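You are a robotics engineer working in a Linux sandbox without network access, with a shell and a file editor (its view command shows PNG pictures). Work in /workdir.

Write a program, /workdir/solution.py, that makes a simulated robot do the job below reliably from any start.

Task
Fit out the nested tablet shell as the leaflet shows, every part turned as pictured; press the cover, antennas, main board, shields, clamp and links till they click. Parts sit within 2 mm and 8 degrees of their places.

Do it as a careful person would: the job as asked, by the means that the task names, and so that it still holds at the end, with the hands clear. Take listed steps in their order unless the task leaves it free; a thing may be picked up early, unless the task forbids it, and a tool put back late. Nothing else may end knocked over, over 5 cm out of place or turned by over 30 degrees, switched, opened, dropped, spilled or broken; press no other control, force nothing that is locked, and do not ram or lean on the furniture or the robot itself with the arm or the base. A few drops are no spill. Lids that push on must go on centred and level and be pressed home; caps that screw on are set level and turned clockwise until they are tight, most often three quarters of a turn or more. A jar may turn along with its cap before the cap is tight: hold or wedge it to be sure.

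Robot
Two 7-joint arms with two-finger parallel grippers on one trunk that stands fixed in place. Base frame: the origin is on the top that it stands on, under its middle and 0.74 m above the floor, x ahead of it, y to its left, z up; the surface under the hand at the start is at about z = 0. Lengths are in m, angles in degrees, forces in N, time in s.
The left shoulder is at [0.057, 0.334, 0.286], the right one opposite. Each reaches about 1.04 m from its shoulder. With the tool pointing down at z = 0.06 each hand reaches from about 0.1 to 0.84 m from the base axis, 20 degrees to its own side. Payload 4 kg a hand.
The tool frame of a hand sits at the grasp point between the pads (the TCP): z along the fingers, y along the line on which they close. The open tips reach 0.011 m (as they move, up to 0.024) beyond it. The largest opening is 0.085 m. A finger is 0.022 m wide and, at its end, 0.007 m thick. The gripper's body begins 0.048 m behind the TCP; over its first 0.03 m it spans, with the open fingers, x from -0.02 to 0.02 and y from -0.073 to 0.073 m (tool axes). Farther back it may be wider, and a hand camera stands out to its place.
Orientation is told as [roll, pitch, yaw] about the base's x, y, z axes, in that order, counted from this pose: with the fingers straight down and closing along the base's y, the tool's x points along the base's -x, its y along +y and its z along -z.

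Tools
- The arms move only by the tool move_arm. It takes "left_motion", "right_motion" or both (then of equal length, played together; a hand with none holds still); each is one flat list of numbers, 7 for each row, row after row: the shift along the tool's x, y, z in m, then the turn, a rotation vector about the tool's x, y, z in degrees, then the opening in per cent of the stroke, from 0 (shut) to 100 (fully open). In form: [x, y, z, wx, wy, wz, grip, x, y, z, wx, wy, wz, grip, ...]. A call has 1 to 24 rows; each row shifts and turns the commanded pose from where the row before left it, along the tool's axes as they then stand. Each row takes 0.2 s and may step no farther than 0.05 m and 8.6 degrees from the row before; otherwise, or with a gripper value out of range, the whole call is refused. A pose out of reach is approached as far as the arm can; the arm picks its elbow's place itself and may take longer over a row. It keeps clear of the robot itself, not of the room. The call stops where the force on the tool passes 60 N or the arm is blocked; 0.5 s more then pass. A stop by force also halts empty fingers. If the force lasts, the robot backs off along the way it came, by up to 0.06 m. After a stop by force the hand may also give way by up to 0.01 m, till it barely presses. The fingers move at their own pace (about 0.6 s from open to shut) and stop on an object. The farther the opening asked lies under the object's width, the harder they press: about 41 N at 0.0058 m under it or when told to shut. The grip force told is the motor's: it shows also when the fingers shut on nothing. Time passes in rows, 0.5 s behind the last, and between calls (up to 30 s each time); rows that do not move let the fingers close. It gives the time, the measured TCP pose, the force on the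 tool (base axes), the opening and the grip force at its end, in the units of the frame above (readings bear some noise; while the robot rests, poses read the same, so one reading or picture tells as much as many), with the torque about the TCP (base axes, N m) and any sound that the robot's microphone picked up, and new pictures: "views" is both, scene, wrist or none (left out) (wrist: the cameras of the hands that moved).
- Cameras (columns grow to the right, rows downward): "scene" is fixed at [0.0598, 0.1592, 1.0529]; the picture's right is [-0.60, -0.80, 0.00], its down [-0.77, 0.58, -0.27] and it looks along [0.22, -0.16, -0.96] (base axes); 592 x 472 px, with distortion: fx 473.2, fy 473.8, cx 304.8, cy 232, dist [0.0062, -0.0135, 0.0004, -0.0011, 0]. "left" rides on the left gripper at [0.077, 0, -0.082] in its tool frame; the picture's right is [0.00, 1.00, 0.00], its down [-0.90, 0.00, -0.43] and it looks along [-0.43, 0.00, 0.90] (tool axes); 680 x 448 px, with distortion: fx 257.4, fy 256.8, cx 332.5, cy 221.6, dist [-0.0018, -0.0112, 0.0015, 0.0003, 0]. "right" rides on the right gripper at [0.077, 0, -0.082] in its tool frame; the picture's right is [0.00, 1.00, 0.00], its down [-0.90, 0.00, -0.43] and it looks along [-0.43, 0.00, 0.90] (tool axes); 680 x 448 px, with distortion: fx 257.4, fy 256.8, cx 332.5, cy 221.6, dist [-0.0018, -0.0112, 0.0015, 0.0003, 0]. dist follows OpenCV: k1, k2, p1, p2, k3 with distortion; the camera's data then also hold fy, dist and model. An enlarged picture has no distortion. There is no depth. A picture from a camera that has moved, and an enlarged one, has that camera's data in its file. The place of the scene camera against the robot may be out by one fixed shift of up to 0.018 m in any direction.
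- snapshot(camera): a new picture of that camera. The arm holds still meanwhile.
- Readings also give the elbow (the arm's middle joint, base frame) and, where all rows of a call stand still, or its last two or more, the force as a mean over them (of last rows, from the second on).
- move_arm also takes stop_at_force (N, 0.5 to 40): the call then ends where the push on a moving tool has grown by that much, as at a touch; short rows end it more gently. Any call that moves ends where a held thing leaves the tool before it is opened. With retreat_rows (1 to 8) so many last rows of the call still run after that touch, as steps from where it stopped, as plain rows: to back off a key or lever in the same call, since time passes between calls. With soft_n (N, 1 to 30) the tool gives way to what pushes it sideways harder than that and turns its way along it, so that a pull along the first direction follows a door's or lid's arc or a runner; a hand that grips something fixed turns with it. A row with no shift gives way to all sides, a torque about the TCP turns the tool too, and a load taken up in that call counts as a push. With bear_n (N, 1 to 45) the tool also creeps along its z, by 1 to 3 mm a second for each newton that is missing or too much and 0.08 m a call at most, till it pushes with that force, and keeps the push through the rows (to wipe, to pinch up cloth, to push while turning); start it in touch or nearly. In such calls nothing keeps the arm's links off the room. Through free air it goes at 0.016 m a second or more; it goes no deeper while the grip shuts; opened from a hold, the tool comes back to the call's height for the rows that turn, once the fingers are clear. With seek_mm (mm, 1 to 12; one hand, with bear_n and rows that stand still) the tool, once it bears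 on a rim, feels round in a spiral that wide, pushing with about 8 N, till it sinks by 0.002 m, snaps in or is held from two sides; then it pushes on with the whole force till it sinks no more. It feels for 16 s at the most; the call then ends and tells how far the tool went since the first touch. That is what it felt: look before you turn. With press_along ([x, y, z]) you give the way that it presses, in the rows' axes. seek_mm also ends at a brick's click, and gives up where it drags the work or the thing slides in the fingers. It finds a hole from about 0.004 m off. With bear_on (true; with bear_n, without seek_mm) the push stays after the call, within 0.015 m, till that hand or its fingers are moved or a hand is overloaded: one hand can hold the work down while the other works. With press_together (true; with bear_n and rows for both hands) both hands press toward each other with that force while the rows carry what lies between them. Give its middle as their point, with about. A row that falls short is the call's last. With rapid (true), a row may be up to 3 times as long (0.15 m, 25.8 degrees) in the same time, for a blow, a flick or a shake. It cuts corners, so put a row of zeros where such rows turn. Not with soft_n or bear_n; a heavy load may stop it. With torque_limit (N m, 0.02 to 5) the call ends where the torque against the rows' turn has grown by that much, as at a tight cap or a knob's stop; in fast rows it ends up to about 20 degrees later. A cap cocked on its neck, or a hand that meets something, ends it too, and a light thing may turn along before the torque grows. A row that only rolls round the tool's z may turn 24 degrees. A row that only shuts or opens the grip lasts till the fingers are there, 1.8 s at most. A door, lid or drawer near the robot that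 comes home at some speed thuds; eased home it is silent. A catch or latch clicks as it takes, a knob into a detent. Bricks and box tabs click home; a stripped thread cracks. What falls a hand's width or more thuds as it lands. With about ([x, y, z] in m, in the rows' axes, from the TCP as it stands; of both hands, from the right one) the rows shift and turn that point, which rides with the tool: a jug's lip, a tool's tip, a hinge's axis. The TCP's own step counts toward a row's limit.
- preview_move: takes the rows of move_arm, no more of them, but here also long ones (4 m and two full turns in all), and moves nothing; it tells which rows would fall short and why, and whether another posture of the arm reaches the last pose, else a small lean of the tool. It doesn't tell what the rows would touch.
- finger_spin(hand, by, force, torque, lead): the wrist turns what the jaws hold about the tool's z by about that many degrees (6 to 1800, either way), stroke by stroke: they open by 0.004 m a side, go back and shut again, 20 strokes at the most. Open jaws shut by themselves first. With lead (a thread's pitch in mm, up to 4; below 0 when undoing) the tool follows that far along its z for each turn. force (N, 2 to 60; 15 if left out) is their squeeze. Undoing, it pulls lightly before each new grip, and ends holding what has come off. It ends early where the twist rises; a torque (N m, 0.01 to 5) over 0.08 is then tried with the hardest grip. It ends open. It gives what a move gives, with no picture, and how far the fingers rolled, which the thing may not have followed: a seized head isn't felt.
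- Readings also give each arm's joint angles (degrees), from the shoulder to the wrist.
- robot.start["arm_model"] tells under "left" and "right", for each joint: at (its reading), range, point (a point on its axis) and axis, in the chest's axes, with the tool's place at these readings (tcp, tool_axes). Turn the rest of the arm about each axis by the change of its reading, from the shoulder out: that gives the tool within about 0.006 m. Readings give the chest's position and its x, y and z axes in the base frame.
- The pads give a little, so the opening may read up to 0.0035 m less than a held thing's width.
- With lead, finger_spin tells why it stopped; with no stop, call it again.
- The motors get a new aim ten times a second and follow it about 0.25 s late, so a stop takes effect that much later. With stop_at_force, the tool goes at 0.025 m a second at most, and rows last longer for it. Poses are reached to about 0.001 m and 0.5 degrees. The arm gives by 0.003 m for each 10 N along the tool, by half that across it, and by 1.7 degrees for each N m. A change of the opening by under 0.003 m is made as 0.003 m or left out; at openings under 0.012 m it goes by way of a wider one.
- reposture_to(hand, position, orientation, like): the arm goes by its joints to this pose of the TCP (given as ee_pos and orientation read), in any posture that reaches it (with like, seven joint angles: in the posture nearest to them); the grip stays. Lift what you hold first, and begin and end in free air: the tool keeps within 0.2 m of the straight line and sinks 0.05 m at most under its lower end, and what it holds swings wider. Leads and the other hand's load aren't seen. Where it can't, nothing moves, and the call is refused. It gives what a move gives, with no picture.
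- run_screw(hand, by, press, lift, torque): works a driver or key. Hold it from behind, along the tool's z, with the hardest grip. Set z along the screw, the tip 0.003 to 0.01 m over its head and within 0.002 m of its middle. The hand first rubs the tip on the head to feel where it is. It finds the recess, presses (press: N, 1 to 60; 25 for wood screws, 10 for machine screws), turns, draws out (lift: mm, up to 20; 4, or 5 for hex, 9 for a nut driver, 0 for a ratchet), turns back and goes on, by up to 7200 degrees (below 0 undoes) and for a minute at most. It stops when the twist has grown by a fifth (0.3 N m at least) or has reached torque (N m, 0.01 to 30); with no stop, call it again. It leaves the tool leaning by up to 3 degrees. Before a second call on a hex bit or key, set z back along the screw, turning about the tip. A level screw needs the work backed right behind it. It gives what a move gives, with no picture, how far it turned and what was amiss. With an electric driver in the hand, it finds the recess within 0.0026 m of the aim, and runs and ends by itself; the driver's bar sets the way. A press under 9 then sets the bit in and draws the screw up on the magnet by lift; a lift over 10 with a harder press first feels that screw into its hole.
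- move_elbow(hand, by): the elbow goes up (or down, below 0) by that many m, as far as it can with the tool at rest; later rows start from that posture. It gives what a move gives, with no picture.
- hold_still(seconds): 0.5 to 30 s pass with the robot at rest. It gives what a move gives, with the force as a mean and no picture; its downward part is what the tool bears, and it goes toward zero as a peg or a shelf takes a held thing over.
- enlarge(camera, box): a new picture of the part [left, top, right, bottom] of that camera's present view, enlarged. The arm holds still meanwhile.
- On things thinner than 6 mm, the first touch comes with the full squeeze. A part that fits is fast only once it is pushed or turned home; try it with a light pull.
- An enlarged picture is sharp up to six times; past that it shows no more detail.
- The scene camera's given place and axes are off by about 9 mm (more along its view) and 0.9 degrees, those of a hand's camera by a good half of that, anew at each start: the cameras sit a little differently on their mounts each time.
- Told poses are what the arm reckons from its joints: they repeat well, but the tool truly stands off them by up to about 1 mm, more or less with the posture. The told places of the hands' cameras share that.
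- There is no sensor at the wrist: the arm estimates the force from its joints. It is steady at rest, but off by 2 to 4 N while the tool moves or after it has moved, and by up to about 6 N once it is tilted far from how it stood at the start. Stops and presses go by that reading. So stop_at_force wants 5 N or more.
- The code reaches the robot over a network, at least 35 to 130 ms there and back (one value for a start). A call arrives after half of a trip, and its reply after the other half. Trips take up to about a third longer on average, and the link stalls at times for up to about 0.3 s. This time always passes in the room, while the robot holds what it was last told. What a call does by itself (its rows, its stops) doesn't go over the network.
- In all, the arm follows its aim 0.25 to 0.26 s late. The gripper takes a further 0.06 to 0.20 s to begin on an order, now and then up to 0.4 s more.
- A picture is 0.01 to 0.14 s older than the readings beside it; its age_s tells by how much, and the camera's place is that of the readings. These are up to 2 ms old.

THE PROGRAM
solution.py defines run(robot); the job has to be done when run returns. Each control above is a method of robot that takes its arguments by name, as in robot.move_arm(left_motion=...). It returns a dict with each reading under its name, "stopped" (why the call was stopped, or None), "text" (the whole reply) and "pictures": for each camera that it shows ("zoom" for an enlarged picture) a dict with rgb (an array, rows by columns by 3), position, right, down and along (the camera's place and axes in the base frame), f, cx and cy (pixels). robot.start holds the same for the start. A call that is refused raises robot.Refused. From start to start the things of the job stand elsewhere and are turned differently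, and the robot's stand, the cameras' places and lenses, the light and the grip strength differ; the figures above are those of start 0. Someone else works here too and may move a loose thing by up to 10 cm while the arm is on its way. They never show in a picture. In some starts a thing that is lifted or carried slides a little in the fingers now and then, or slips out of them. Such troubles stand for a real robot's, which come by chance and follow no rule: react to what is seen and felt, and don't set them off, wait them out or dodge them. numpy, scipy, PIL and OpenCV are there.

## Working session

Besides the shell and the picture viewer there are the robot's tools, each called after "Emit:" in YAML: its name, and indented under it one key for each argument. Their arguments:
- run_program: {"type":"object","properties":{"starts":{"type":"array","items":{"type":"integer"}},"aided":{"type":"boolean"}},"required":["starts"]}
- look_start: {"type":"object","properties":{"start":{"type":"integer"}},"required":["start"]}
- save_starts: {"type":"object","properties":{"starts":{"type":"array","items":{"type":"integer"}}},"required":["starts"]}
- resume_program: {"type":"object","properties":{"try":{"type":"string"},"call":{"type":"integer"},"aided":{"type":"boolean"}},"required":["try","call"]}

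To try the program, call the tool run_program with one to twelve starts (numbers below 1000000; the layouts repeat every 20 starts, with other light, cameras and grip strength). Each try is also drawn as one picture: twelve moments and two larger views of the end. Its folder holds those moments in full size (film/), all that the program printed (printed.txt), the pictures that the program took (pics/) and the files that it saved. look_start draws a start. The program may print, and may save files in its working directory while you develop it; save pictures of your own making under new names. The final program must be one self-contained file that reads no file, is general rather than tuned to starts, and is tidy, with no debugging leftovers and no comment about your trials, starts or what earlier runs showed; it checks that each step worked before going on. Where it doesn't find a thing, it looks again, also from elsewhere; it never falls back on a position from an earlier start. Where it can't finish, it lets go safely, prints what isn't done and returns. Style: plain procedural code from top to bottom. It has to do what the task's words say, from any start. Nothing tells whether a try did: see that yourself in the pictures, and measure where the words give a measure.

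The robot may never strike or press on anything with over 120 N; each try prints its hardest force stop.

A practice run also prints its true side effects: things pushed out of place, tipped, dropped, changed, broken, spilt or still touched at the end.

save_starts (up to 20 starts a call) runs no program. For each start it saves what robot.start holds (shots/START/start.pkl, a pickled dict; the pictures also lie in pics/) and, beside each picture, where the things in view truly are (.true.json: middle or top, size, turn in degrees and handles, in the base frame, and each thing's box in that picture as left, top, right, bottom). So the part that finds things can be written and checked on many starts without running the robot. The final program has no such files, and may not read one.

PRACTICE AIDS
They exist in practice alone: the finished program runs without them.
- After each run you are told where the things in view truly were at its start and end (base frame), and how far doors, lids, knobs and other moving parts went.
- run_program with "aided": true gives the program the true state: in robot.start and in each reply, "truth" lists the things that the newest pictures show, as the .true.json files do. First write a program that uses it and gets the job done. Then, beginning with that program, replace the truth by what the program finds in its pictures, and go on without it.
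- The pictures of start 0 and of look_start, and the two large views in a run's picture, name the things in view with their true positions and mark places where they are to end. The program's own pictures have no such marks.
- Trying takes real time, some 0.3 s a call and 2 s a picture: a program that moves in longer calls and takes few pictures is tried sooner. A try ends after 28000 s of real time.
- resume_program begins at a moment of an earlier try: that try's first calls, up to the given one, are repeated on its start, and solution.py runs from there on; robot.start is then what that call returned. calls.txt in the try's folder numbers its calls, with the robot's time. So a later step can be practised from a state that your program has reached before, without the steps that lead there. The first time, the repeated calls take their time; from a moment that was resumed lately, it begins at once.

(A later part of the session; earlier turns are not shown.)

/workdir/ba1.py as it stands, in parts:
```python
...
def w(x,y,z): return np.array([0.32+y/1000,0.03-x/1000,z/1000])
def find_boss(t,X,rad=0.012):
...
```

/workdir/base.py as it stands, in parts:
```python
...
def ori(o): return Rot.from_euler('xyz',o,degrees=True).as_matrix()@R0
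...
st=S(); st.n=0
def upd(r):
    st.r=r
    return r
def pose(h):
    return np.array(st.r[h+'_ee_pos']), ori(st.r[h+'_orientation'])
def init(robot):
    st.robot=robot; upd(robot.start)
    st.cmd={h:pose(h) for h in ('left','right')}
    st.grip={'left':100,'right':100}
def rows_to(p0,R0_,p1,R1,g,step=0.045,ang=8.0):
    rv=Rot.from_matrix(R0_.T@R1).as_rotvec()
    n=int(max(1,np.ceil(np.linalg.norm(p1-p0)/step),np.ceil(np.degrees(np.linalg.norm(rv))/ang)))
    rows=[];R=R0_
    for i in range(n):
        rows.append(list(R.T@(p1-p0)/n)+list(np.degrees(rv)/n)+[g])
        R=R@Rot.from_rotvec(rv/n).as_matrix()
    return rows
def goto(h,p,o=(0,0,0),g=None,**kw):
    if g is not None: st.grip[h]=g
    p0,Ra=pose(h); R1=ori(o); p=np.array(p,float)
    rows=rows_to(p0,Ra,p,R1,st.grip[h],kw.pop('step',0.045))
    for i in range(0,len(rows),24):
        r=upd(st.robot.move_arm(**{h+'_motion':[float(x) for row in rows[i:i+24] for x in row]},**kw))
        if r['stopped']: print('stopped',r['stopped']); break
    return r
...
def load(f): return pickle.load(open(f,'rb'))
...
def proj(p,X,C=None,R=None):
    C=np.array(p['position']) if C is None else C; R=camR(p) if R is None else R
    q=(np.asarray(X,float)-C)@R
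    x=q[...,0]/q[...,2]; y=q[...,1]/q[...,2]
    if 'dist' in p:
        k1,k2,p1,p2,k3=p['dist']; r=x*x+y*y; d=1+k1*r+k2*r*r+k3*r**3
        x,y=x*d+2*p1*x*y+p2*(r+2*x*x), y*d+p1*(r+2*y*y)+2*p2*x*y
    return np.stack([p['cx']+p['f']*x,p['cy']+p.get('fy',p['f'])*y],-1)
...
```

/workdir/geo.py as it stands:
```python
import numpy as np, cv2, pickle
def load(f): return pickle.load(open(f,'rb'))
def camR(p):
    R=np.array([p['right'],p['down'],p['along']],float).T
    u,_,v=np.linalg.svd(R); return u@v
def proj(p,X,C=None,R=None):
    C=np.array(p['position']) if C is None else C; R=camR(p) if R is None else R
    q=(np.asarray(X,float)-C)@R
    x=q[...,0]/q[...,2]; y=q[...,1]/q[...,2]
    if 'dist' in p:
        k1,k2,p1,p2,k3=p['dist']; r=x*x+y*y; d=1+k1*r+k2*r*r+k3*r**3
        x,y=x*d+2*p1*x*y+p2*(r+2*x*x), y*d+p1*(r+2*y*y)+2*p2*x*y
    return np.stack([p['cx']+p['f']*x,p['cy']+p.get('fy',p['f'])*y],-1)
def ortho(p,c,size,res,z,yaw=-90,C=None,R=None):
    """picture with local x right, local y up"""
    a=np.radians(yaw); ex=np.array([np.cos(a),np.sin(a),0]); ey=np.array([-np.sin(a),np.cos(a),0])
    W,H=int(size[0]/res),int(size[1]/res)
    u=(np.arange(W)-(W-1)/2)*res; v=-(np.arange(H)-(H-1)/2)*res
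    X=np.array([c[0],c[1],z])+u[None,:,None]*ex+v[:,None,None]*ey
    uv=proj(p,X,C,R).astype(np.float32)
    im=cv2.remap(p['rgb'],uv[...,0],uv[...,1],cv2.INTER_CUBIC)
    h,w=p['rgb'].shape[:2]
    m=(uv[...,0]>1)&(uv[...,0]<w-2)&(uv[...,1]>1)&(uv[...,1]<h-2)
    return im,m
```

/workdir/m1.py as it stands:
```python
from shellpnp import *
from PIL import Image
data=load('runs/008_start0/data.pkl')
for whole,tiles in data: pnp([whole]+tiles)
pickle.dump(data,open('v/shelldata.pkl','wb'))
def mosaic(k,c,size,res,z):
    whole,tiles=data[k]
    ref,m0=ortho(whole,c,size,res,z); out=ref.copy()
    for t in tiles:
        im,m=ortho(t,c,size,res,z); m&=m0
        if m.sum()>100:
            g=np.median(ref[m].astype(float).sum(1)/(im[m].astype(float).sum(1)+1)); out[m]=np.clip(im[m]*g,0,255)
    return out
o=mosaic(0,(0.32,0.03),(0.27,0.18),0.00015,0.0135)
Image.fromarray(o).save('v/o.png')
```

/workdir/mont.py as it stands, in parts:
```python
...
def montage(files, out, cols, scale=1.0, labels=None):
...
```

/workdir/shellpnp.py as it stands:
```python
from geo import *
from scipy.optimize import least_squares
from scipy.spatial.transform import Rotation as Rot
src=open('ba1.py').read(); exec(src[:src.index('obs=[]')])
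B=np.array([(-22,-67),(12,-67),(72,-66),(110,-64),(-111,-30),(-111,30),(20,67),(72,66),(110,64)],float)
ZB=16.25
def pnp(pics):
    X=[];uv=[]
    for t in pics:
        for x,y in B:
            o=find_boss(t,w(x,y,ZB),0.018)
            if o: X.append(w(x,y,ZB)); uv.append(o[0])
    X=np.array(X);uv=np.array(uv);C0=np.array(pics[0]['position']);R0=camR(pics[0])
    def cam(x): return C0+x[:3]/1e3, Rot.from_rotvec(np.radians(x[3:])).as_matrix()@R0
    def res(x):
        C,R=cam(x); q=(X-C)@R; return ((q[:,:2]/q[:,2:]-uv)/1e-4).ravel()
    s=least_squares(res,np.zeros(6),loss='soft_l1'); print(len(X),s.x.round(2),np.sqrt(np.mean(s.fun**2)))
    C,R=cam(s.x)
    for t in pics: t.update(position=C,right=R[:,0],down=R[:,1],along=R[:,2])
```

View /workdir/v/o.png

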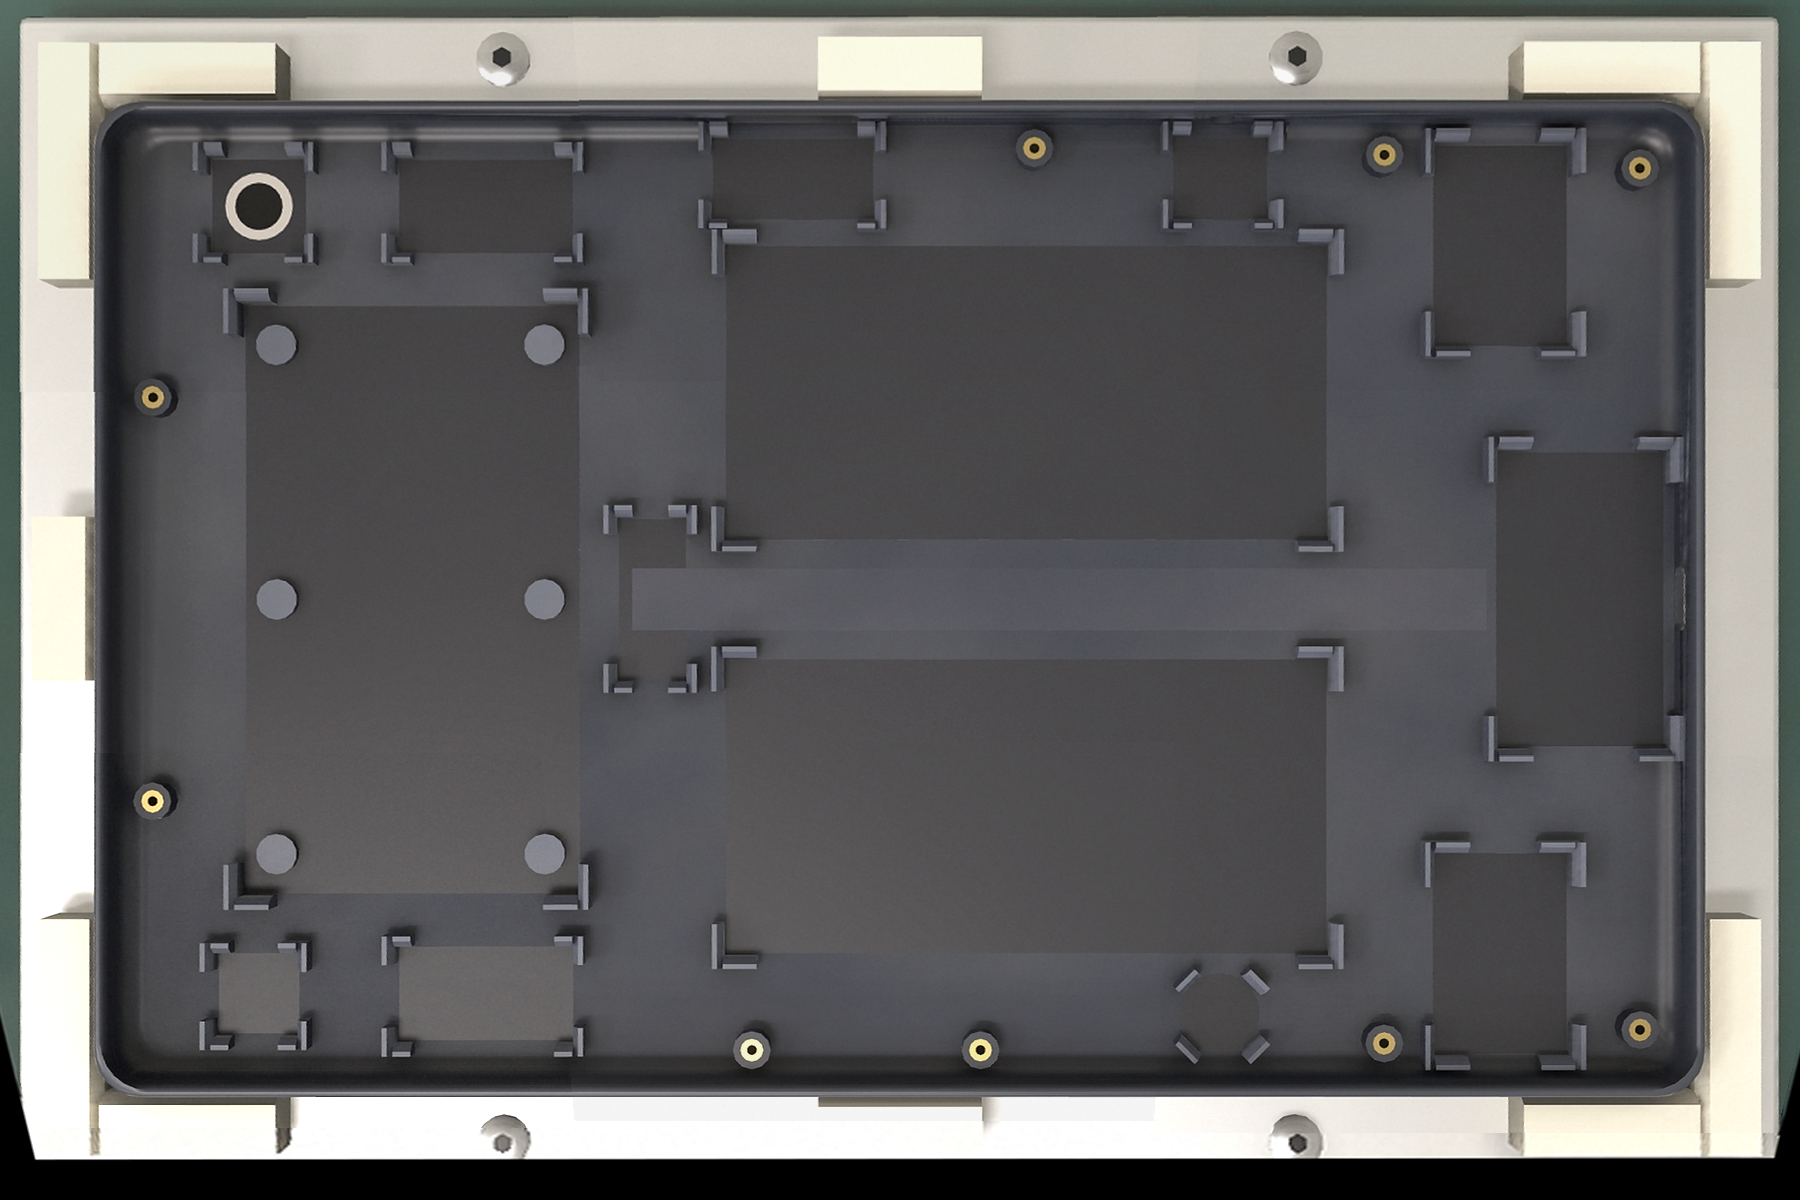

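```bash
cd /workdir
cat > m2.py <<'E'
from shellpnp import *
from PIL import Image, ImageDraw
data=load('v/shelldata.pkl')
for whole,tiles in data[:1]+data[2:]:
    D=[]
    for x,y in B:
        a=find_boss(whole,w(x,y,ZB),0.005)
        for t in tiles:
            b=find_boss(t,w(x,y,ZB),0.005)
            if a and b: D.append((a[0]-b[0])/(1/whole['f']-1/t['f']))
    print(np.mean(D,0),np.std(D,0),len(D),whole['rgb'].shape)
def plane(k,o,eu,ev,size,res=0.025,grid=True):
    whole,tiles=data[k]
    W,H=int(size[0]/res),int(size[1]/res)
    u=np.arange(W)*res; v=(H-1-np.arange(H))*res
    P=np.array(o,float)+u[None,:,None]*np.array(eu)+v[:,None,None]*np.array(ev)
    X=np.stack([0.32+P[...,1]/1e3,0.03-P[...,0]/1e3,P[...,2]/1e3],-1)
    out=np.zeros((H,W,3),np.uint8)
    for t in [whole]+tiles:
        uv=(proj(t,X)-0.5).astype(np.float32); h,w_=t['rgb'].shape[:2]
        m=(uv[...,0]>1)&(uv[...,0]<w_-2)&(uv[...,1]>1)&(uv[...,1]<h-2)
        out[m]=cv2.remap(t['rgb'],uv[...,0],uv[...,1],cv2.INTER_CUBIC)[m]
    out=(255*(out/255.)**0.7).astype(np.uint8)
    I=Image.fromarray(out); d=ImageDraw.Draw(I)
    for z in range(int(size[1])+1):
        y=H-1-z/res; d.line([(0,y),(12,y)],fill=(255,255,0)); d.text((14,y-6),str(z),fill=(255,255,0))
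        for xx in np.arange(0,size[0],1): d.ellipse([xx/res-1,y-1,xx/res+1,y+1],fill=(255,0,0))
    return np.array(I)
if __name__=='__main__':
    ims=[plane(1,(-32,-53-2.2,13.5),(1,0,0),(0,0,1),(20,9)),
     plane(1,(-103,-44-2.2,13.5),(1,0,0),(0,0,1),(20,9)),
     plane(1,(-80,-66-2.2,13.5),(1,0,0),(0,0,1),(20,9)),
     plane(1,(-32,-75,12),(1,0,0),(0,0,1),(20,12)),
     plane(2,(113,-30,13.5),(0,1,0),(0,0,1),(20,12)),
     plane(3,(113,-30,13.5),(0,1,0),(0,0,1),(20,12)),]
    import mont; mont.montage(ims,'v/o.png',2,1)
E
python3 m2.py
```

```text
[-0.32068332 -0.41071486] [0.11612108 0.07775298] 9 (449, 680, 3)
[-0.420425   -0.28407972] [0.09038367 0.08397875] 13 (449, 680, 3)
[-0.41808005 -0.38572049] [0.1324772  0.07505424] 11 (449, 680, 3)
```

View /workdir/v/o.png

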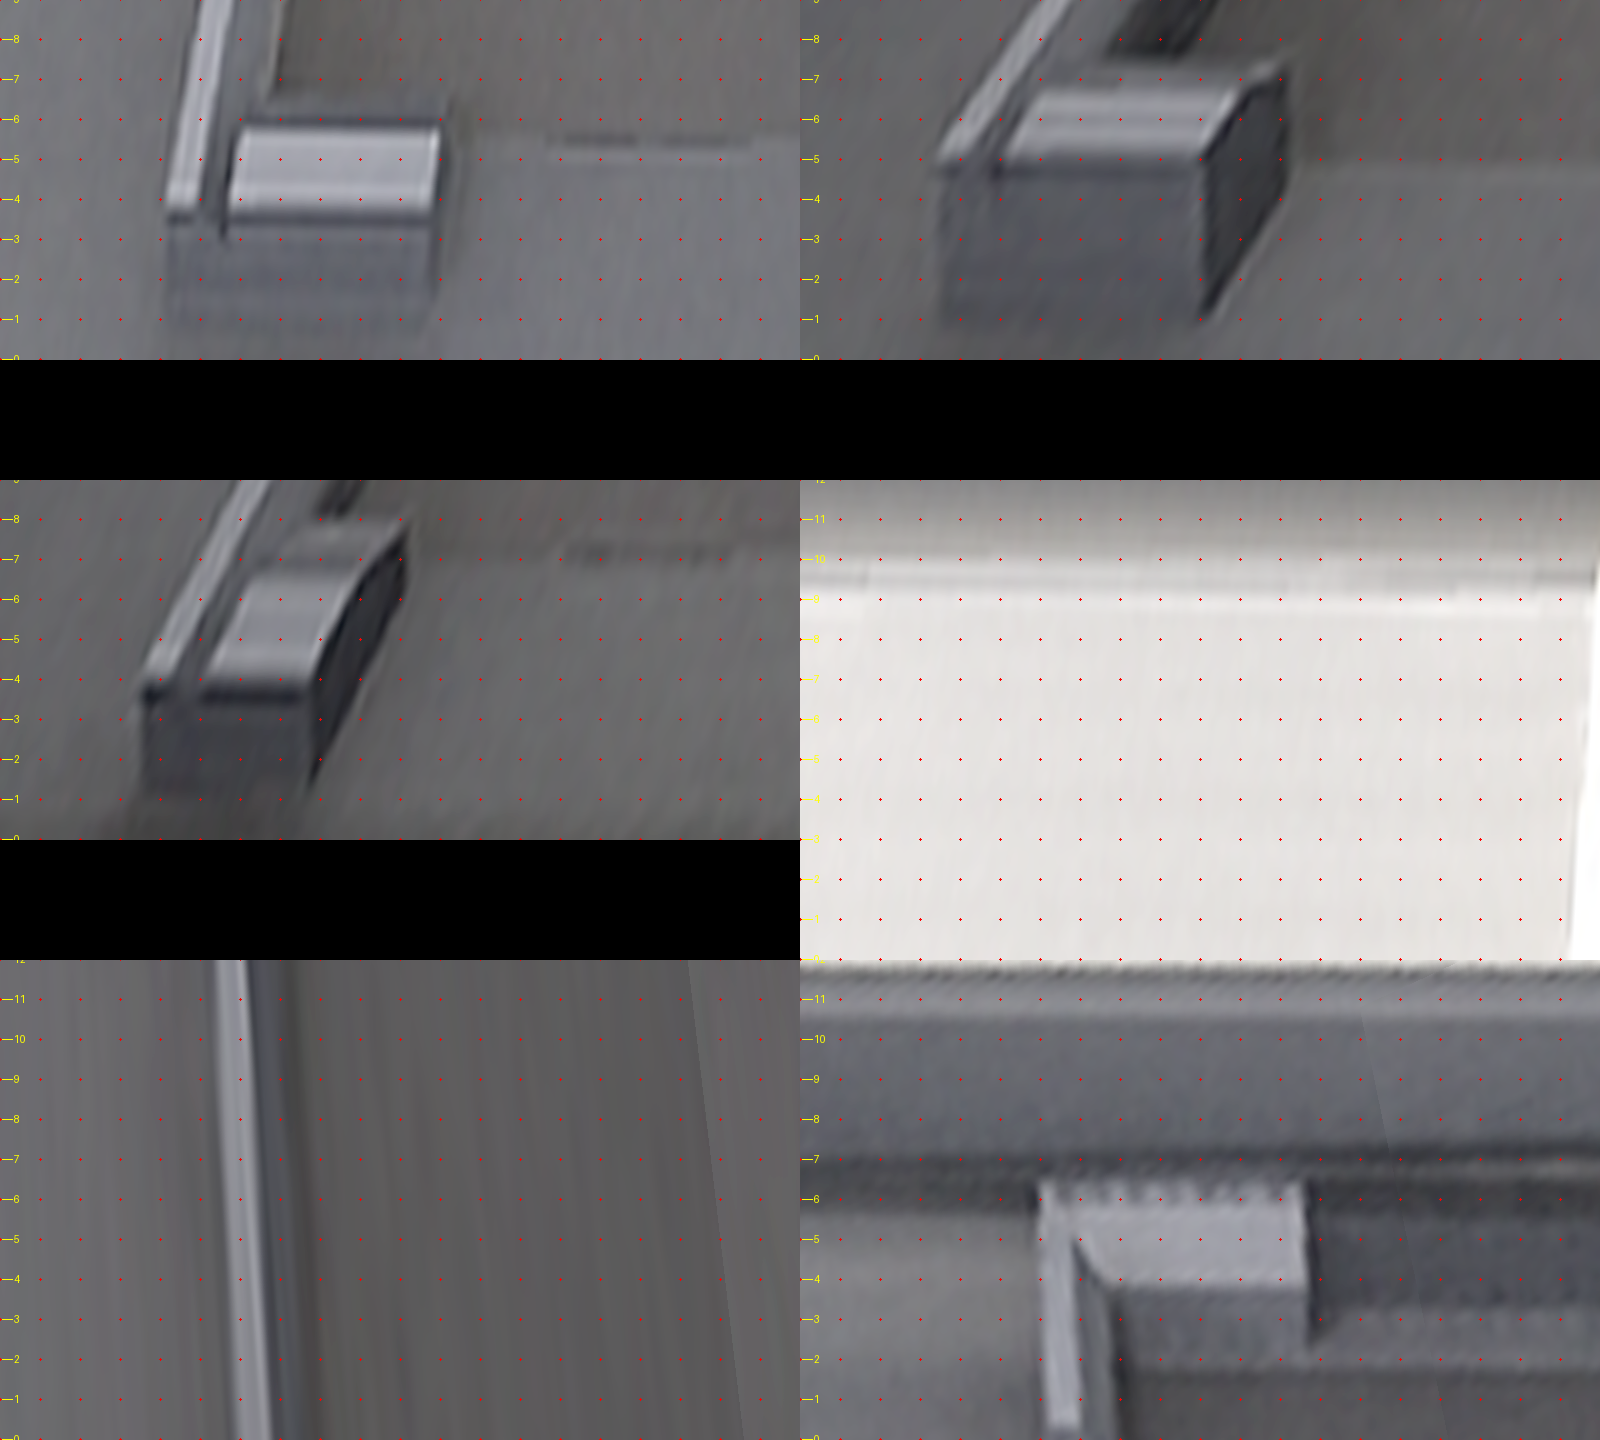

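```bash
cd /workdir
cat >> base.py <<'E'
def rel(h,d,g=None,n=1,**kw):
    """base-frame shift of the commanded pose"""
    if g is not None: st.grip[h]=g
    R=pose(h)[1]
    row=[float(v) for v in R.T@np.array(d,float)/n]+[0,0,0,st.grip[h]]
    return upd(st.robot.move_arm(**{h+'_motion':row*n},views='none',**kw))
def show(tag,h):
    r=st.r; print(tag,r['time'],r[h+'_ee_pos'],r[h+'_orientation'],'F',r[h+'_contact_force'],'gap',r[h+'_finger_gap'],r[h+'_gripper_force'],r['stopped'])
E
cat base.py > solution.py; cat >> solution.py <<'E'
def run(robot):
    init(robot)
    V=dict(views='none')
    def W(x,y,z=14): return [0.32+y/1000,0.03-x/1000,z/1000]
    goto('right',(0.35,-0.45,0.30),(0,0,0),100,**V)
    h='left'
    goto(h,W(19,-31,60),(0,0,0),0,**V); show('at',h)
    for i in range(12):
        rel(h,(0,0,-0.01*(-1)**i)); show('updown',h)
    for i in range(8):
        rel(h,(0,0,-0.01*(-1)**i),n=8); show('updown8',h)
    tgt=np.array(W(19,-31,50))
    for i in range(12):
        rel(h,(tgt-pose(h)[0])*0.7); print('servo',((pose(h)[0]-tgt)*1000).round(1),st.r[h+'_orientation'])
    r=rel(h,(0,0,-0.02),n=10,stop_at_force=5); show('touch',h); print(r['text'])
    upd(robot.hold_still(seconds=1)); show('rest',h)
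    for i in range(6):
        rel(h,(0,0,-0.001)); show('deeper',h)
    for i in range(10):
        rel(h,(0,0,0.001)); show('back',h)
    for g in (0,14,24,35,52,59,80):
        rel(h,(0,0,0.004),g=g); 
        r=rel(h,(0,0,0),n=3,bear_n=8); show('bear %d'%g,h)
    print(r['text'])
    rel(h,(0,0,0.04),g=0)
    print(robot.move_arm(left_motion=[0,0,0,0,0,0,0],views='wrist')['truth'])
    for p in (W(-73,0,60),(0.28,0.31,0.06),(0.42,0.44,0.06),(0.5,0.2,0.06),(0.2,0.15,0.06)):
        goto(h,np.array(pose(h)[0])*[1,1,0]+[0,0,0.07],st.r[h+'_orientation'],**V)
        goto(h,p,(0,0,60),**V)
        rel(h,(0,0,-0.015))
        r=rel(h,(0,0,0),n=10,bear_n=8); show('bear',h)
        upd(robot.hold_still(seconds=0.5)); show('rest',h)
E
```

```text
(no output)
```

Emit:
run_program:
  starts: [0]
  aided: true

```text
start 0: the program ran to its end; ended at 119 s after 93 calls; force stops 0; side effects: none; picture: runs/009_start0/film.png
truly, at the start (base frame, m): kitted charging board middle [0.401, -0.368, 0.015], turned 74.0 degrees; vibration motor middle [0.255, -0.193, 0.016], turned -106.0 degrees; headphone jack middle [0.237, -0.254, 0.016], turned 166.0 degrees; volume key block middle [0.261, -0.342, 0.016], turned -20.0 degrees; rear camera middle [0.266, 0.265, 0.016], turned -59.0 degrees; front camera middle [0.231, 0.342, 0.016], turned -73.0 degrees; battery cell middle [0.366, -0.22, 0.015], turned -104.0 degrees; speaker box middle [0.308, -0.177, 0.016], turned -103.0 degrees; battery cell middle [0.33, -0.339, 0.015], turned -108.0 degrees; speaker box middle [0.293, -0.235, 0.016], turned -14.0 degrees; port cover middle [0.273, -0.29, 0.015], turned -109.0 degrees; ribbon clamp middle [0.258, 0.396, 0.016], turned -69.0 degrees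; main board middle [0.394, 0.314, 0.015], turned -63.0 degrees; large shield middle [0.39, 0.396, 0.012], turned 25.0 degrees; small shield middle [0.361, 0.457, 0.012], turned -68.0 degrees; antenna middle [0.317, 0.274, 0.016], turned -62.0 degrees
truly, at the end (base frame, m): kitted charging board middle [0.401, -0.368, 0.015], turned 74.0 degrees; vibration motor middle [0.255, -0.193, 0.016], turned -106.0 degrees; headphone jack middle [0.237, -0.254, 0.016], turned 166.0 degrees; volume key block middle [0.261, -0.342, 0.016], turned -20.0 degrees; rear camera middle [0.266, 0.265, 0.016], turned -59.0 degrees; front camera middle [0.231, 0.342, 0.016], turned -73.0 degrees; battery cell middle [0.366, -0.22, 0.015], turned -104.0 degrees; speaker box middle [0.308, -0.177, 0.016], turned -103.0 degrees; battery cell middle [0.33, -0.339, 0.015], turned -108.0 degrees; speaker box middle [0.293, -0.235, 0.016], turned -14.0 degrees; port cover middle [0.273, -0.29, 0.015], turned -109.0 degrees; main board middle [0.394, 0.314, 0.015], turned -63.0 degrees; antenna middle [0.317, 0.274, 0.016], turned -62.0 degrees; antenna middle [0.289, 0.329, 0.016], turned 23.0 degrees; nested back shell middle [0.32, 0.03, 0.017], turned -90.0 degrees; parts board middle [0.323, 0.36, 0.007], turned -65.0 degrees
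z': [0.013, 0.019]}, {'name': 'front camera', 'centre': [0.231, 0.342, 0.016], 'size': [0.012, 0.012, 0.006], 'yaw': -73.0, 'tilt': 0, 'foot_top_z': [0.013, 0.019]}, {'name': 'battery cell', 'centre': [0.366, -0.22, 0.015], 'size': [0.09, 0.044, 0.004], 'yaw': -104.0, 'tilt': 0, 'foot_top_z': [0.013, 0.017]}, {'name': 'speaker box', 'centre': [0.308, -0.177, 0.016], 'size': [0.02, 0.03, 0.006], 'yaw': -103.0, 'tilt': 0, 'foot_top_z': [0.013, 0.019]}, {'name': 'battery cell', 'centre': [0.33, -0.339, 0.015], 'size': [0.09, 0.044, 0.004], 'yaw': -108.0, 'tilt': 0, 'foot_top_z': [0.013, 0.017]}, {'name': 'speaker box', 'centre': [0.293, -0.235, 0.016], 'size': [0.02, 0.03, 0.006], 'yaw': -14.0, 'tilt': 0, 'foot_top_z': [0.013, 0.019]}, {'name': 'port cover', 'centre': [0.273, -0.29, 0.015], 'size': [0.012, 0.03, 0.005], 'yaw': -109.0, 'tilt': 0, 'foot_top_z': [0.013, 0.018]}, {'name': 'ribbon clamp', 'centre': [0.258, 0.396, 0.016], 'size': [0.01, 0.024, 0.006], 'yaw': -69.0, 'tilt': 0, 'foot_top_z': [0.013, 0.019]}, {'name': 'main board', 'centre': [0.394, 0.314, 0.015], 'size': [0.05, 0.088, 0.004], 'yaw': -63.0, 'tilt': 0, 'foot_top_z': [0.013, 0.017]}, {'name': 'large shield', 'centre': [0.39, 0.396, 0.012], 'size': [0.028, 0.026, 0.003], 'yaw': 25.0, 'tilt': 0, 'foot_top_z': [0.011, 0.014]}, {'name': 'small shield', 'centre': [0.361, 0.457, 0.012], 'size': [0.028, 0.018, 0.003], 'yaw': -68.0, 'tilt': 0, 'foot_top_z': [0.011, 0.014]}, {'name': 'antenna', 'centre': [0.317, 0.274, 0.016], 'size': [0.026, 0.014, 0.005], 'yaw': -62.0, 'tilt': 0, 'foot_top_z': [0.013, 0.018]}]
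bear 85.2 [0.3195, 0.1031, 0.0372] [0.1, 0.1, 59.9] F [-1.0, -1.3, 8.8] gap 0.0 31.4 None
rest 86.2 [0.3195, 0.1031, 0.0372] [0.1, 0.1, 59.9] F [-0.9, -1.2, 8.8] gap 0.0 30.8 None
bear 93.0 [0.2821, 0.3091, 0.0435] [0.1, 0.3, 60.0] F [0.8, -2.0, -1.0] gap 0.0 32.8 None
rest 94.0 [0.2821, 0.3091, 0.0436] [0.1, 0.2, 60.0] F [0.1, -1.7, -1.1] gap 0.0 32.7 None
bear 100.5 [0.4194, 0.4403, 0.0286] [0.1, 0.0, 60.3] F [0.4, -1.8, 3.3] gap 0.0 30.8 None
rest 101.6 [0.4194, 0.4403, 0.0286] [0.1, 0.0, 60.3] F [0.1, -1.8, 3.5] gap 0.0 31.3 None
bear 109.1 [0.4999, 0.2006, 0.0238] [0.1, 0.0, 60.0] F [-0.7, 0.4, 7.4] gap 0.0 33.1 None
rest 110.2 [0.4999, 0.2006, 0.0238] [0.1, 0.0, 59.9] F [-0.8, 0.3, 7.5] gap 0.0 32.9 None
bear 117.6 [0.1997, 0.1488, 0.0238] [0.1, 0.0, 59.8] F [0.7, -1.3, 9.8] gap 0.0 33.2 None
rest 118.7 [0.1999, 0.149, 0.0238] [0.3, 0.0, 59.8] F [-0.8, 0.3, 11.2] gap 0.0 32.7 None
```

```bash
cd /workdir; cut -c1-250 runs/009_start0/printed.txt | grep -v '^right\|^chest'; grep -o "{'name': 'nested[^}]*}\|{'name': 'parts b[^}]*}\|{'name': 'ribbon cab[^}]*}" runs/00*/printed.txt
```

```text
at 6.6 [0.2884, 0.0117, 0.0596] [0.1, 0.1, -0.2] F [1.8, -1.4, -0.5] gap 0.0 33.2 None
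updown 7.4 [0.2877, 0.0114, 0.0499] [0.1, 0.2, -0.3] F [1.1, -1.8, -0.7] gap 0.0 33.4 None
updown 8.2 [0.2885, 0.0111, 0.0598] [0.0, 0.1, -0.2] F [1.6, -0.9, -3.4] gap 0.0 33.1 None
updown 8.9 [0.2881, 0.0115, 0.0499] [0.1, 0.2, -0.3] F [0.9, -0.3, -1.5] gap 0.0 32.9 None
updown 9.7 [0.2886, 0.0113, 0.0599] [0.0, 0.1, -0.2] F [-0.3, -1.6, -2.1] gap 0.0 33.4 None
updown 10.5 [0.2885, 0.012, 0.0493] [0.1, 0.1, -0.3] F [0.7, -1.4, -1.0] gap 0.0 33.9 None
updown 11.3 [0.2884, 0.0117, 0.0602] [0.0, 0.1, -0.2] F [-0.5, 0.3, -2.6] gap 0.0 32.8 None
updown 12.1 [0.2887, 0.0115, 0.0493] [0.1, 0.2, -0.3] F [-0.3, -0.4, -0.9] gap 0.0 32.8 None
updown 12.9 [0.2891, 0.0112, 0.0602] [0.0, 0.1, -0.2] F [-0.2, -0.6, -3.9] gap 0.0 32.5 None
updown 13.7 [0.2881, 0.0119, 0.049] [0.1, 0.2, -0.3] F [-0.8, -1.7, -0.2] gap 0.0 32.6 None
updown 14.5 [0.2887, 0.0116, 0.0606] [0.0, 0.1, -0.2] F [0.2, -1.6, -2.0] gap 0.0 32.9 None
updown 15.2 [0.2885, 0.0121, 0.0492] [0.1, 0.2, -0.3] F [0.3, -0.6, -0.4] gap 0.0 32.6 None
updown 16.0 [0.2892, 0.0115, 0.0603] [0.0, 0.1, -0.2] F [1.4, 0.0, -2.1] gap 0.0 33.2 None
updown8 18.2 [0.2887, 0.0118, 0.0506] [0.1, 0.1, -0.3] F [0.8, -0.3, -0.3] gap 0.0 33.3 None
updown8 20.4 [0.2883, 0.0112, 0.0597] [0.1, 0.1, -0.2] F [0.9, -1.0, -2.6] gap 0.0 32.5 None
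updown8 22.6 [0.2883, 0.0112, 0.05] [0.1, 0.1, -0.3] F [0.1, -1.6, -1.0] gap 0.0 33.0 None
updown8 24.8 [0.2884, 0.0114, 0.0599] [0.1, 0.1, -0.2] F [0.5, -2.3, -2.2] gap 0.0 32.8 None
updown8 27.0 [0.2888, 0.0112, 0.0498] [0.1, 0.1, -0.3] F [0.1, -2.0, -0.4] gap 0.0 33.3 None
updown8 29.2 [0.2887, 0.0115, 0.0597] [0.1, 0.1, -0.2] F [0.2, -0.3, -1.6] gap 0.0 33.3 None
updown8 31.3 [0.2888, 0.0114, 0.0498] [0.1, 0.2, -0.3] F [0.6, -1.5, 0.8] gap 0.0 33.2 None
updown8 33.5 [0.2894, 0.0114, 0.0597] [0.0, 0.1, -0.2] F [0.8, 0.9, -1.1] gap 0.0 33.0 None
servo [-0.4 -0.2  3.2] [0.1, 0.2, -0.2]
servo [-0.9  0.   0.8] [0.1, 0.2, -0.3]
servo [ 0.7  0.4 -0.1] [0.1, 0.1, -0.2]
servo [ 0.1 -0.6  0. ] [0.1, 0.1, -0.2]
servo [-0.7 -0.2 -0.2] [0.1, 0.1, -0.2]
servo [0.6 0.  0.5] [0.0, 0.1, -0.2]
servo [-0.6  0.   0.2] [0.1, 0.1, -0.3]
servo [-0.5  0.   0. ] [0.1, 0.1, -0.2]
servo [ 0.8  0.6 -0.1] [0.1, 0.1, -0.2]
servo [0.3 0.5 0. ] [0.1, 0.1, -0.2]
servo [-0.1 -0.7  0.2] [0.1, 0.1, -0.2]
servo [-0.1 -0.6  0.1] [0.1, 0.1, -0.2]
touch 45.4 [0.2889, 0.0113, 0.0374] [0.1, 0.1, -0.2] F [-0.7, -0.2, 1.1] gap 0.0 31.0 stopped in row 9 (left hand): the force on the tool changed by as much as was asked; the commanded pose now lies on the row's line, as far along as the tool got
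time: 45.4
left_ee_pos: [0.2889, 0.0113, 0.0374]
left_orientation: [0.1, 0.1, -0.2]
left_contact_force: [-0.7, -0.2, 1.1]
left_moment: [0.18, 0.18, -0.08]
left_finger_gap: 0.0
left_gripper_force: 31.0
left_joint angles: [26.3, 44.3, -41.0, 115.3, 47.2, 38.6, 81.8]
left_elbow: [0.3239, 0.2068, 0.59]
left joints allow a turn about the tool's z of: [110.0, -360.0]
stopped in row 9 (left hand): the force on the tool changed by as much as was asked; the commanded pose now lies on the row's line, as far along as the tool got
rest 46.9 [0.2889, 0.0113, 0.0374] [0.1, 0.1, -0.2] F [-1.2, -0.4, 0.5] gap 0.0 31.0 None
deeper 47.7 [0.289, 0.0113, 0.0373] [0.1, 0.1, -0.2] F [-0.9, 0.2, 2.6] gap 0.0 30.8 None
deeper 48.5 [0.289, 0.0112, 0.0373] [0.1, 0.1, -0.2] F [-1.4, 0.8, 5.0] gap 0.0 30.7 None
deeper 49.3 [0.2889, 0.0112, 0.0373] [0.1, 0.1, -0.2] F [-1.9, 1.2, 7.7] gap 0.0 30.9 None
deeper 50.1 [0.2889, 0.0112, 0.0372] [0.1, 0.0, -0.2] F [-2.1, 1.7, 10.1] gap 0.0 30.7 None
deeper 50.9 [0.2889, 0.0112, 0.0372] [0.1, 0.0, -0.2] F [-2.3, 2.4, 12.7] gap 0.0 30.7 None
deeper 51.6 [0.2889, 0.0112, 0.0371] [0.1, 0.0, -0.2] F [-2.7, 2.8, 15.1] gap 0.0 31.0 None
back 52.6 [0.2889, 0.0112, 0.0372] [0.1, 0.0, -0.2] F [-2.1, 2.3, 13.0] gap 0.0 30.5 None
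back 53.4 [0.289, 0.0112, 0.0372] [0.1, 0.0, -0.2] F [-1.9, 1.7, 10.2] gap 0.0 31.1 None
back 54.2 [0.289, 0.0112, 0.0373] [0.1, 0.1, -0.2] F [-1.6, 1.4, 8.0] gap 0.0 30.7 None
back 55.0 [0.289, 0.0112, 0.0373] [0.1, 0.1, -0.2] F [-1.4, 0.8, 5.7] gap 0.0 31.0 None
back 55.7 [0.289, 0.0112, 0.0373] [0.1, 0.1, -0.2] F [-1.2, 0.3, 3.3] gap 0.0 31.0 None
back 56.5 [0.289, 0.0112, 0.0374] [0.1, 0.1, -0.2] F [-0.6, -0.4, 0.6] gap 0.0 30.5 None
back 57.3 [0.2892, 0.0113, 0.0382] [0.1, 0.1, -0.2] F [-0.4, -0.4, -0.6] gap 0.0 33.0 None
back 58.1 [0.2892, 0.0112, 0.0394] [0.1, 0.1, -0.2] F [-0.2, 0.1, -1.2] gap 0.0 32.6 None
back 58.9 [0.2895, 0.0112, 0.0404] [0.1, 0.1, -0.2] F [-0.3, -0.3, -1.7] gap 0.0 33.1 None
back 59.7 [0.2891, 0.0113, 0.0413] [0.1, 0.1, -0.2] F [-0.1, -0.2, -1.7] gap 0.0 32.7 None
bear 0 61.7 [0.2893, 0.011, 0.0372] [0.1, 0.0, -0.2] F [-0.2, 1.6, 8.0] gap 0.0 30.5 None
bear 14 64.1 [0.2893, 0.0107, 0.0375] [0.1, -0.1, -0.2] F [-0.4, 0.8, 8.7] gap 0.0119 0.1 None
bear 24 66.6 [0.2886, 0.011, 0.0372] [0.1, -0.2, -0.2] F [-0.8, 0.6, 9.2] gap 0.0211 1.3 None
bear 35 69.1 [0.2888, 0.0109, 0.0368] [0.1, -0.2, -0.2] F [-1.2, -0.2, 9.2] gap 0.0304 1.4 None
bear 52 71.6 [0.2892, 0.0103, 0.0351] [0.0, -0.3, -0.2] F [1.0, -0.5, 8.6] gap 0.0449 1.1 None
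bear 59 74.1 [0.2888, 0.0107, 0.0341] [0.1, -0.3, -0.2] F [-0.9, -0.3, 9.8] gap 0.0505 2.6 None
bear 80 77.1 [0.2888, 0.01, 0.0297] [-0.1, -0.1, -0.2] F [0.0, -1.7, 10.4] gap 0.0693 3.2 None
time: 77.1
left_ee_pos: [0.2888, 0.01, 0.0297]
left_orientation: [-0.1, -0.1, -0.2]
left_contact_force: [0.0, -1.7, 10.4]
left_mean force: [-0.1, -1.42, 7.95]
left_moment: [0.27, 0.11, 0.1]
left_finger_gap: 0.0693
left_gripper_force: 3.2
left_joint angles: [27.2, 45.0, -39.8, 115.6, 48.5, 37.3, 80.5]
left_elbow: [0.3251, 0.2011, 0.586]
left joints allow a turn about the tool's z of: [110.0, -360.0]
[{'name': 'kitted charging board', 'centre': [0.401, -0.368, 0.015], 'size': [0.026, 0.044, 0.003], 'yaw': 74.0, 'tilt': 0, 'foot_top_z': [0.013, 0.016]}, {'name': 'vibration motor', 'centre': [0.255, -0.193, 0.016], 'size': [0.012, 0.012, 0.005], 'y
bear 85.2 [0.3195, 0.1031, 0.0372] [0.1, 0.1, 59.9] F [-1.0, -1.3, 8.8] gap 0.0 31.4 None
rest 86.2 [0.3195, 0.1031, 0.0372] [0.1, 0.1, 59.9] F [-0.9, -1.2, 8.8] gap 0.0 30.8 None
bear 93.0 [0.2821, 0.3091, 0.0435] [0.1, 0.3, 60.0] F [0.8, -2.0, -1.0] gap 0.0 32.8 None
rest 94.0 [0.2821, 0.3091, 0.0436] [0.1, 0.2, 60.0] F [0.1, -1.7, -1.1] gap 0.0 32.7 None
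bear 100.5 [0.4194, 0.4403, 0.0286] [0.1, 0.0, 60.3] F [0.4, -1.8, 3.3] gap 0.0 30.8 None
rest 101.6 [0.4194, 0.4403, 0.0286] [0.1, 0.0, 60.3] F [0.1, -1.8, 3.5] gap 0.0 31.3 None
bear 109.1 [0.4999, 0.2006, 0.0238] [0.1, 0.0, 60.0] F [-0.7, 0.4, 7.4] gap 0.0 33.1 None
rest 110.2 [0.4999, 0.2006, 0.0238] [0.1, 0.0, 59.9] F [-0.8, 0.3, 7.5] gap 0.0 32.9 None
bear 117.6 [0.1997, 0.1488, 0.0238] [0.1, 0.0, 59.8] F [0.7, -1.3, 9.8] gap 0.0 33.2 None
rest 118.7 [0.1999, 0.149, 0.0238] [0.3, 0.0, 59.8] F [-0.8, 0.3, 11.2] gap 0.0 32.7 None
```

```bash
cd /workdir
python3 - <<'E'
import pickle,numpy as np
from scipy.spatial.transform import Rotation as Rot
s=pickle.load(open('shots/0/start.pkl','rb'))
for h in ('left','right'):
    m=s['arm_model'][h]; P=np.array(m['point']);A=np.array(m['axis'])
    for q in (20,30,40,135,140,142,144,145):
        R=Rot.from_rotvec(A[3]*np.radians(q-m['at'][3])).as_matrix()
        w=P[3]+R@(P[5]-P[3]); print(h,q,np.linalg.norm(w-P[1]).round(4),end='; ')
    print(np.linalg.norm(np.array(m['tcp'])-P[5]))
E
cat base.py > solution.py; cat >> solution.py <<'E'
def run(robot):
    init(robot)
    V=dict(views='none')
    def pv(h,p,o):
        p0,Ra=pose(h); rows=rows_to(p0,Ra,np.array(p),ori(o),100,0.1,45)
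        t=time.time(); r=robot.preview_move(**{h+'_motion':[float(x) for row in rows for x in row]}); print(h,p,o,time.time()-t,{k:v for k,v in r.items() if k!='truth'})
    r=goto('left',(0.35,0.33,0.25),(0,0,60),100,**V)
    r=goto('left',(0.35,0.33,0.15),(0,0,120),100,**V); show('at','left')
    r=goto('right',(0.3,-0.55,0.25),(0,0,-120),100,**V); show('at','right'); print(r['text'])
    for x in (0.31,0.30,0.29,0.28,0.2):
        pv('left',(x,0.33,0.04),(0,0,120))
    pv('left',(0.2,0.33,0.04),(0,-20,180))
    pv('left',(0.2,0.33,0.04),(0,20,45))
    pv('left',(0.1,0.074,0.04),(0,0,0))
    pv('left',(0.1,0.074,0.04),(0,0,40))
    pv('left',(0.1,0.074,0.04),(0,0,180))
    pv('left',(0.3,-0.3,0.04),(0,0,90))
    pv('left',(0.3,-0.35,0.04),(0,0,90))
    pv('left',(0.3,-0.38,0.04),(0,0,90))
    pv('left',(0.4,0.33,0.04),(0,0,-20))
E
```

```text
left 20 0.7234; left 30 0.7094; left 40 0.6901; left 135 0.2938; left 140 0.2664; left 142 0.2555; left 144 0.2446; left 145 0.2392; 0.3095006623579342
right 20 0.7238; right 30 0.7099; right 40 0.6908; right 135 0.2953; right 140 0.2679; right 142 0.2569; right 144 0.246; right 145 0.2406; 0.30950027463638863
```

Emit:
run_program:
  starts: [3]

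```text
start 3: the program ran to its end; ended at 9 s after 17 calls; force stops 0; side effects: none; picture: runs/010_start3/film.png
truly, at the start (base frame, m): kitted charging board middle [0.343, -0.611, 0.015], turned 84.0 degrees; vibration motor middle [0.169, -0.465, 0.016], turned -96.0 degrees; volume key block middle [0.2, -0.611, 0.016], turned -10.0 degrees; rear camera middle [0.103, 0.074, 0.016], turned -102.0 degrees; front camera middle [0.129, 0.154, 0.016], turned -116.0 degrees; battery cell middle [0.282, -0.472, 0.015], turned -94.0 degrees; speaker box middle [0.217, -0.44, 0.016], turned -93.0 degrees; battery cell middle [0.268, -0.595, 0.015], turned -98.0 degrees; speaker box middle [0.213, -0.5, 0.016], turned -4.0 degrees; port cover middle [0.204, -0.557, 0.015], turned -99.0 degrees; ribbon clamp middle [0.186, 0.175, 0.016], turned -112.0 degrees; main board middle [0.23, 0.022, 0.015], turned -106.0 degrees; large shield middle [0.282, 0.085, 0.012], turned -18.0 degrees; small shield middle [0.303, 0.15, 0.012], turned -111.0 degrees; antenna middle [0.146, 0.046, 0.016], turned -105.0 degrees; battery link middle [0.223, 0.109, 0.014], turned -104.0 degrees
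truly, at the end (base frame, m): kitted charging board middle [0.343, -0.611, 0.015], turned 84.0 degrees; vibration motor middle [0.169, -0.465, 0.016], turned -96.0 degrees; headphone jack middle [0.161, -0.529, 0.016], turned 176.0 degrees; volume key block middle [0.2, -0.611, 0.016], turned -10.0 degrees; rear camera middle [0.103, 0.074, 0.016], turned -102.0 degrees; front camera middle [0.129, 0.154, 0.016], turned -116.0 degrees; battery cell middle [0.282, -0.472, 0.015], turned -94.0 degrees; speaker box middle [0.217, -0.44, 0.016], turned -93.0 degrees; battery cell middle [0.268, -0.595, 0.015], turned -98.0 degrees; speaker box middle [0.213, -0.5, 0.016], turned -4.0 degrees; port cover middle [0.204, -0.557, 0.015], turned -99.0 degrees; ribbon clamp middle [0.186, 0.175, 0.016], turned -112.0 degrees; main board middle [0.23, 0.022, 0.015], turned -106.0 degrees; large shield middle [0.282, 0.085, 0.012], turned -18.0 degrees; small shield middle [0.303, 0.15, 0.012], turned -111.0 degrees; antenna middle [0.146, 0.046, 0.016], turned -105.0 degrees
0.04) (0, 20, 45) 0.16345763206481934 {'stopped': None, 'text': 'every row is in reach', 'every row is in reach': '', 'pictures': {}}
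left (0.1, 0.074, 0.04) (0, 0, 0) 0.07182812690734863 {'stopped': None, 'text': 'every row is in reach', 'every row is in reach': '', 'pictures': {}}
left (0.1, 0.074, 0.04) (0, 0, 40) 0.07407975196838379 {'stopped': None, 'text': 'every row is in reach', 'every row is in reach': '', 'pictures': {}}
left (0.1, 0.074, 0.04) (0, 0, 180) 0.08612370491027832 {'stopped': None, 'text': 'every row is in reach', 'every row is in reach': '', 'pictures': {}}
left (0.3, -0.3, 0.04) (0, 0, 90) 0.3257873058319092 {'stopped': None, 'text': 'left hand would fall short: row 7 (row 7: the arm would meet the other arm; short by 0.082 m and 4.0 degrees; no clear posture reaches the last pose from here; it does with the tool turned by [-15.0, 0.0, 0.0] degrees about the base axes)', 'left hand would fall short': 'row 7 (row 7: the arm would meet the other arm; short by 0.082 m and 4.0 degrees; no clear posture reaches the last pose from here; it does with the tool turned by [-15.0, 0.0, 0.0] degrees about the base axes)', 'pictures': {}}
left (0.3, -0.35, 0.04) (0, 0, 90) 0.3166935443878174 {'stopped': None, 'text': 'left hand would fall short: row 6, 7 (row 6: the arm would meet the other arm; short by 0.037 m and 2.0 degrees; no clear posture reaches the last pose from here; it does with the tool turned by [-21.0, -21.0, 0.0] degrees about the base axes)', 'left hand would fall short': 'row 6, 7 (row 6: the arm would meet the other arm; short by 0.037 m and 2.0 degrees; no clear posture reaches the last pose from here; it does with the tool turned by [-21.0, -21.0, 0.0] degrees about the base axes)', 'pictures': {}}
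left (0.3, -0.38, 0.04) (0, 0, 90) 0.34978342056274414 {'stopped': None, 'text': 'left hand would fall short: row 7, 8 (row 7: the arm would meet the other arm; short by 0.077 m and 3.0 degrees; no clear posture reaches the last pose from here; it does with the tool turned by [-30.0, 0.0, 0.0] degrees about the base axes)', 'left hand would fall short': 'row 7, 8 (row 7: the arm would meet the other arm; short by 0.077 m and 3.0 degrees; no clear posture reaches the last pose from here; it does with the tool turned by [-30.0, 0.0, 0.0] degrees about the base axes)', 'pictures': {}}
left (0.4, 0.33, 0.04) (0, 0, -20) 0.06884407997131348 {'stopped': None, 'text': 'every row is in reach', 'every row is in reach': '', 'pictures': {}}
```

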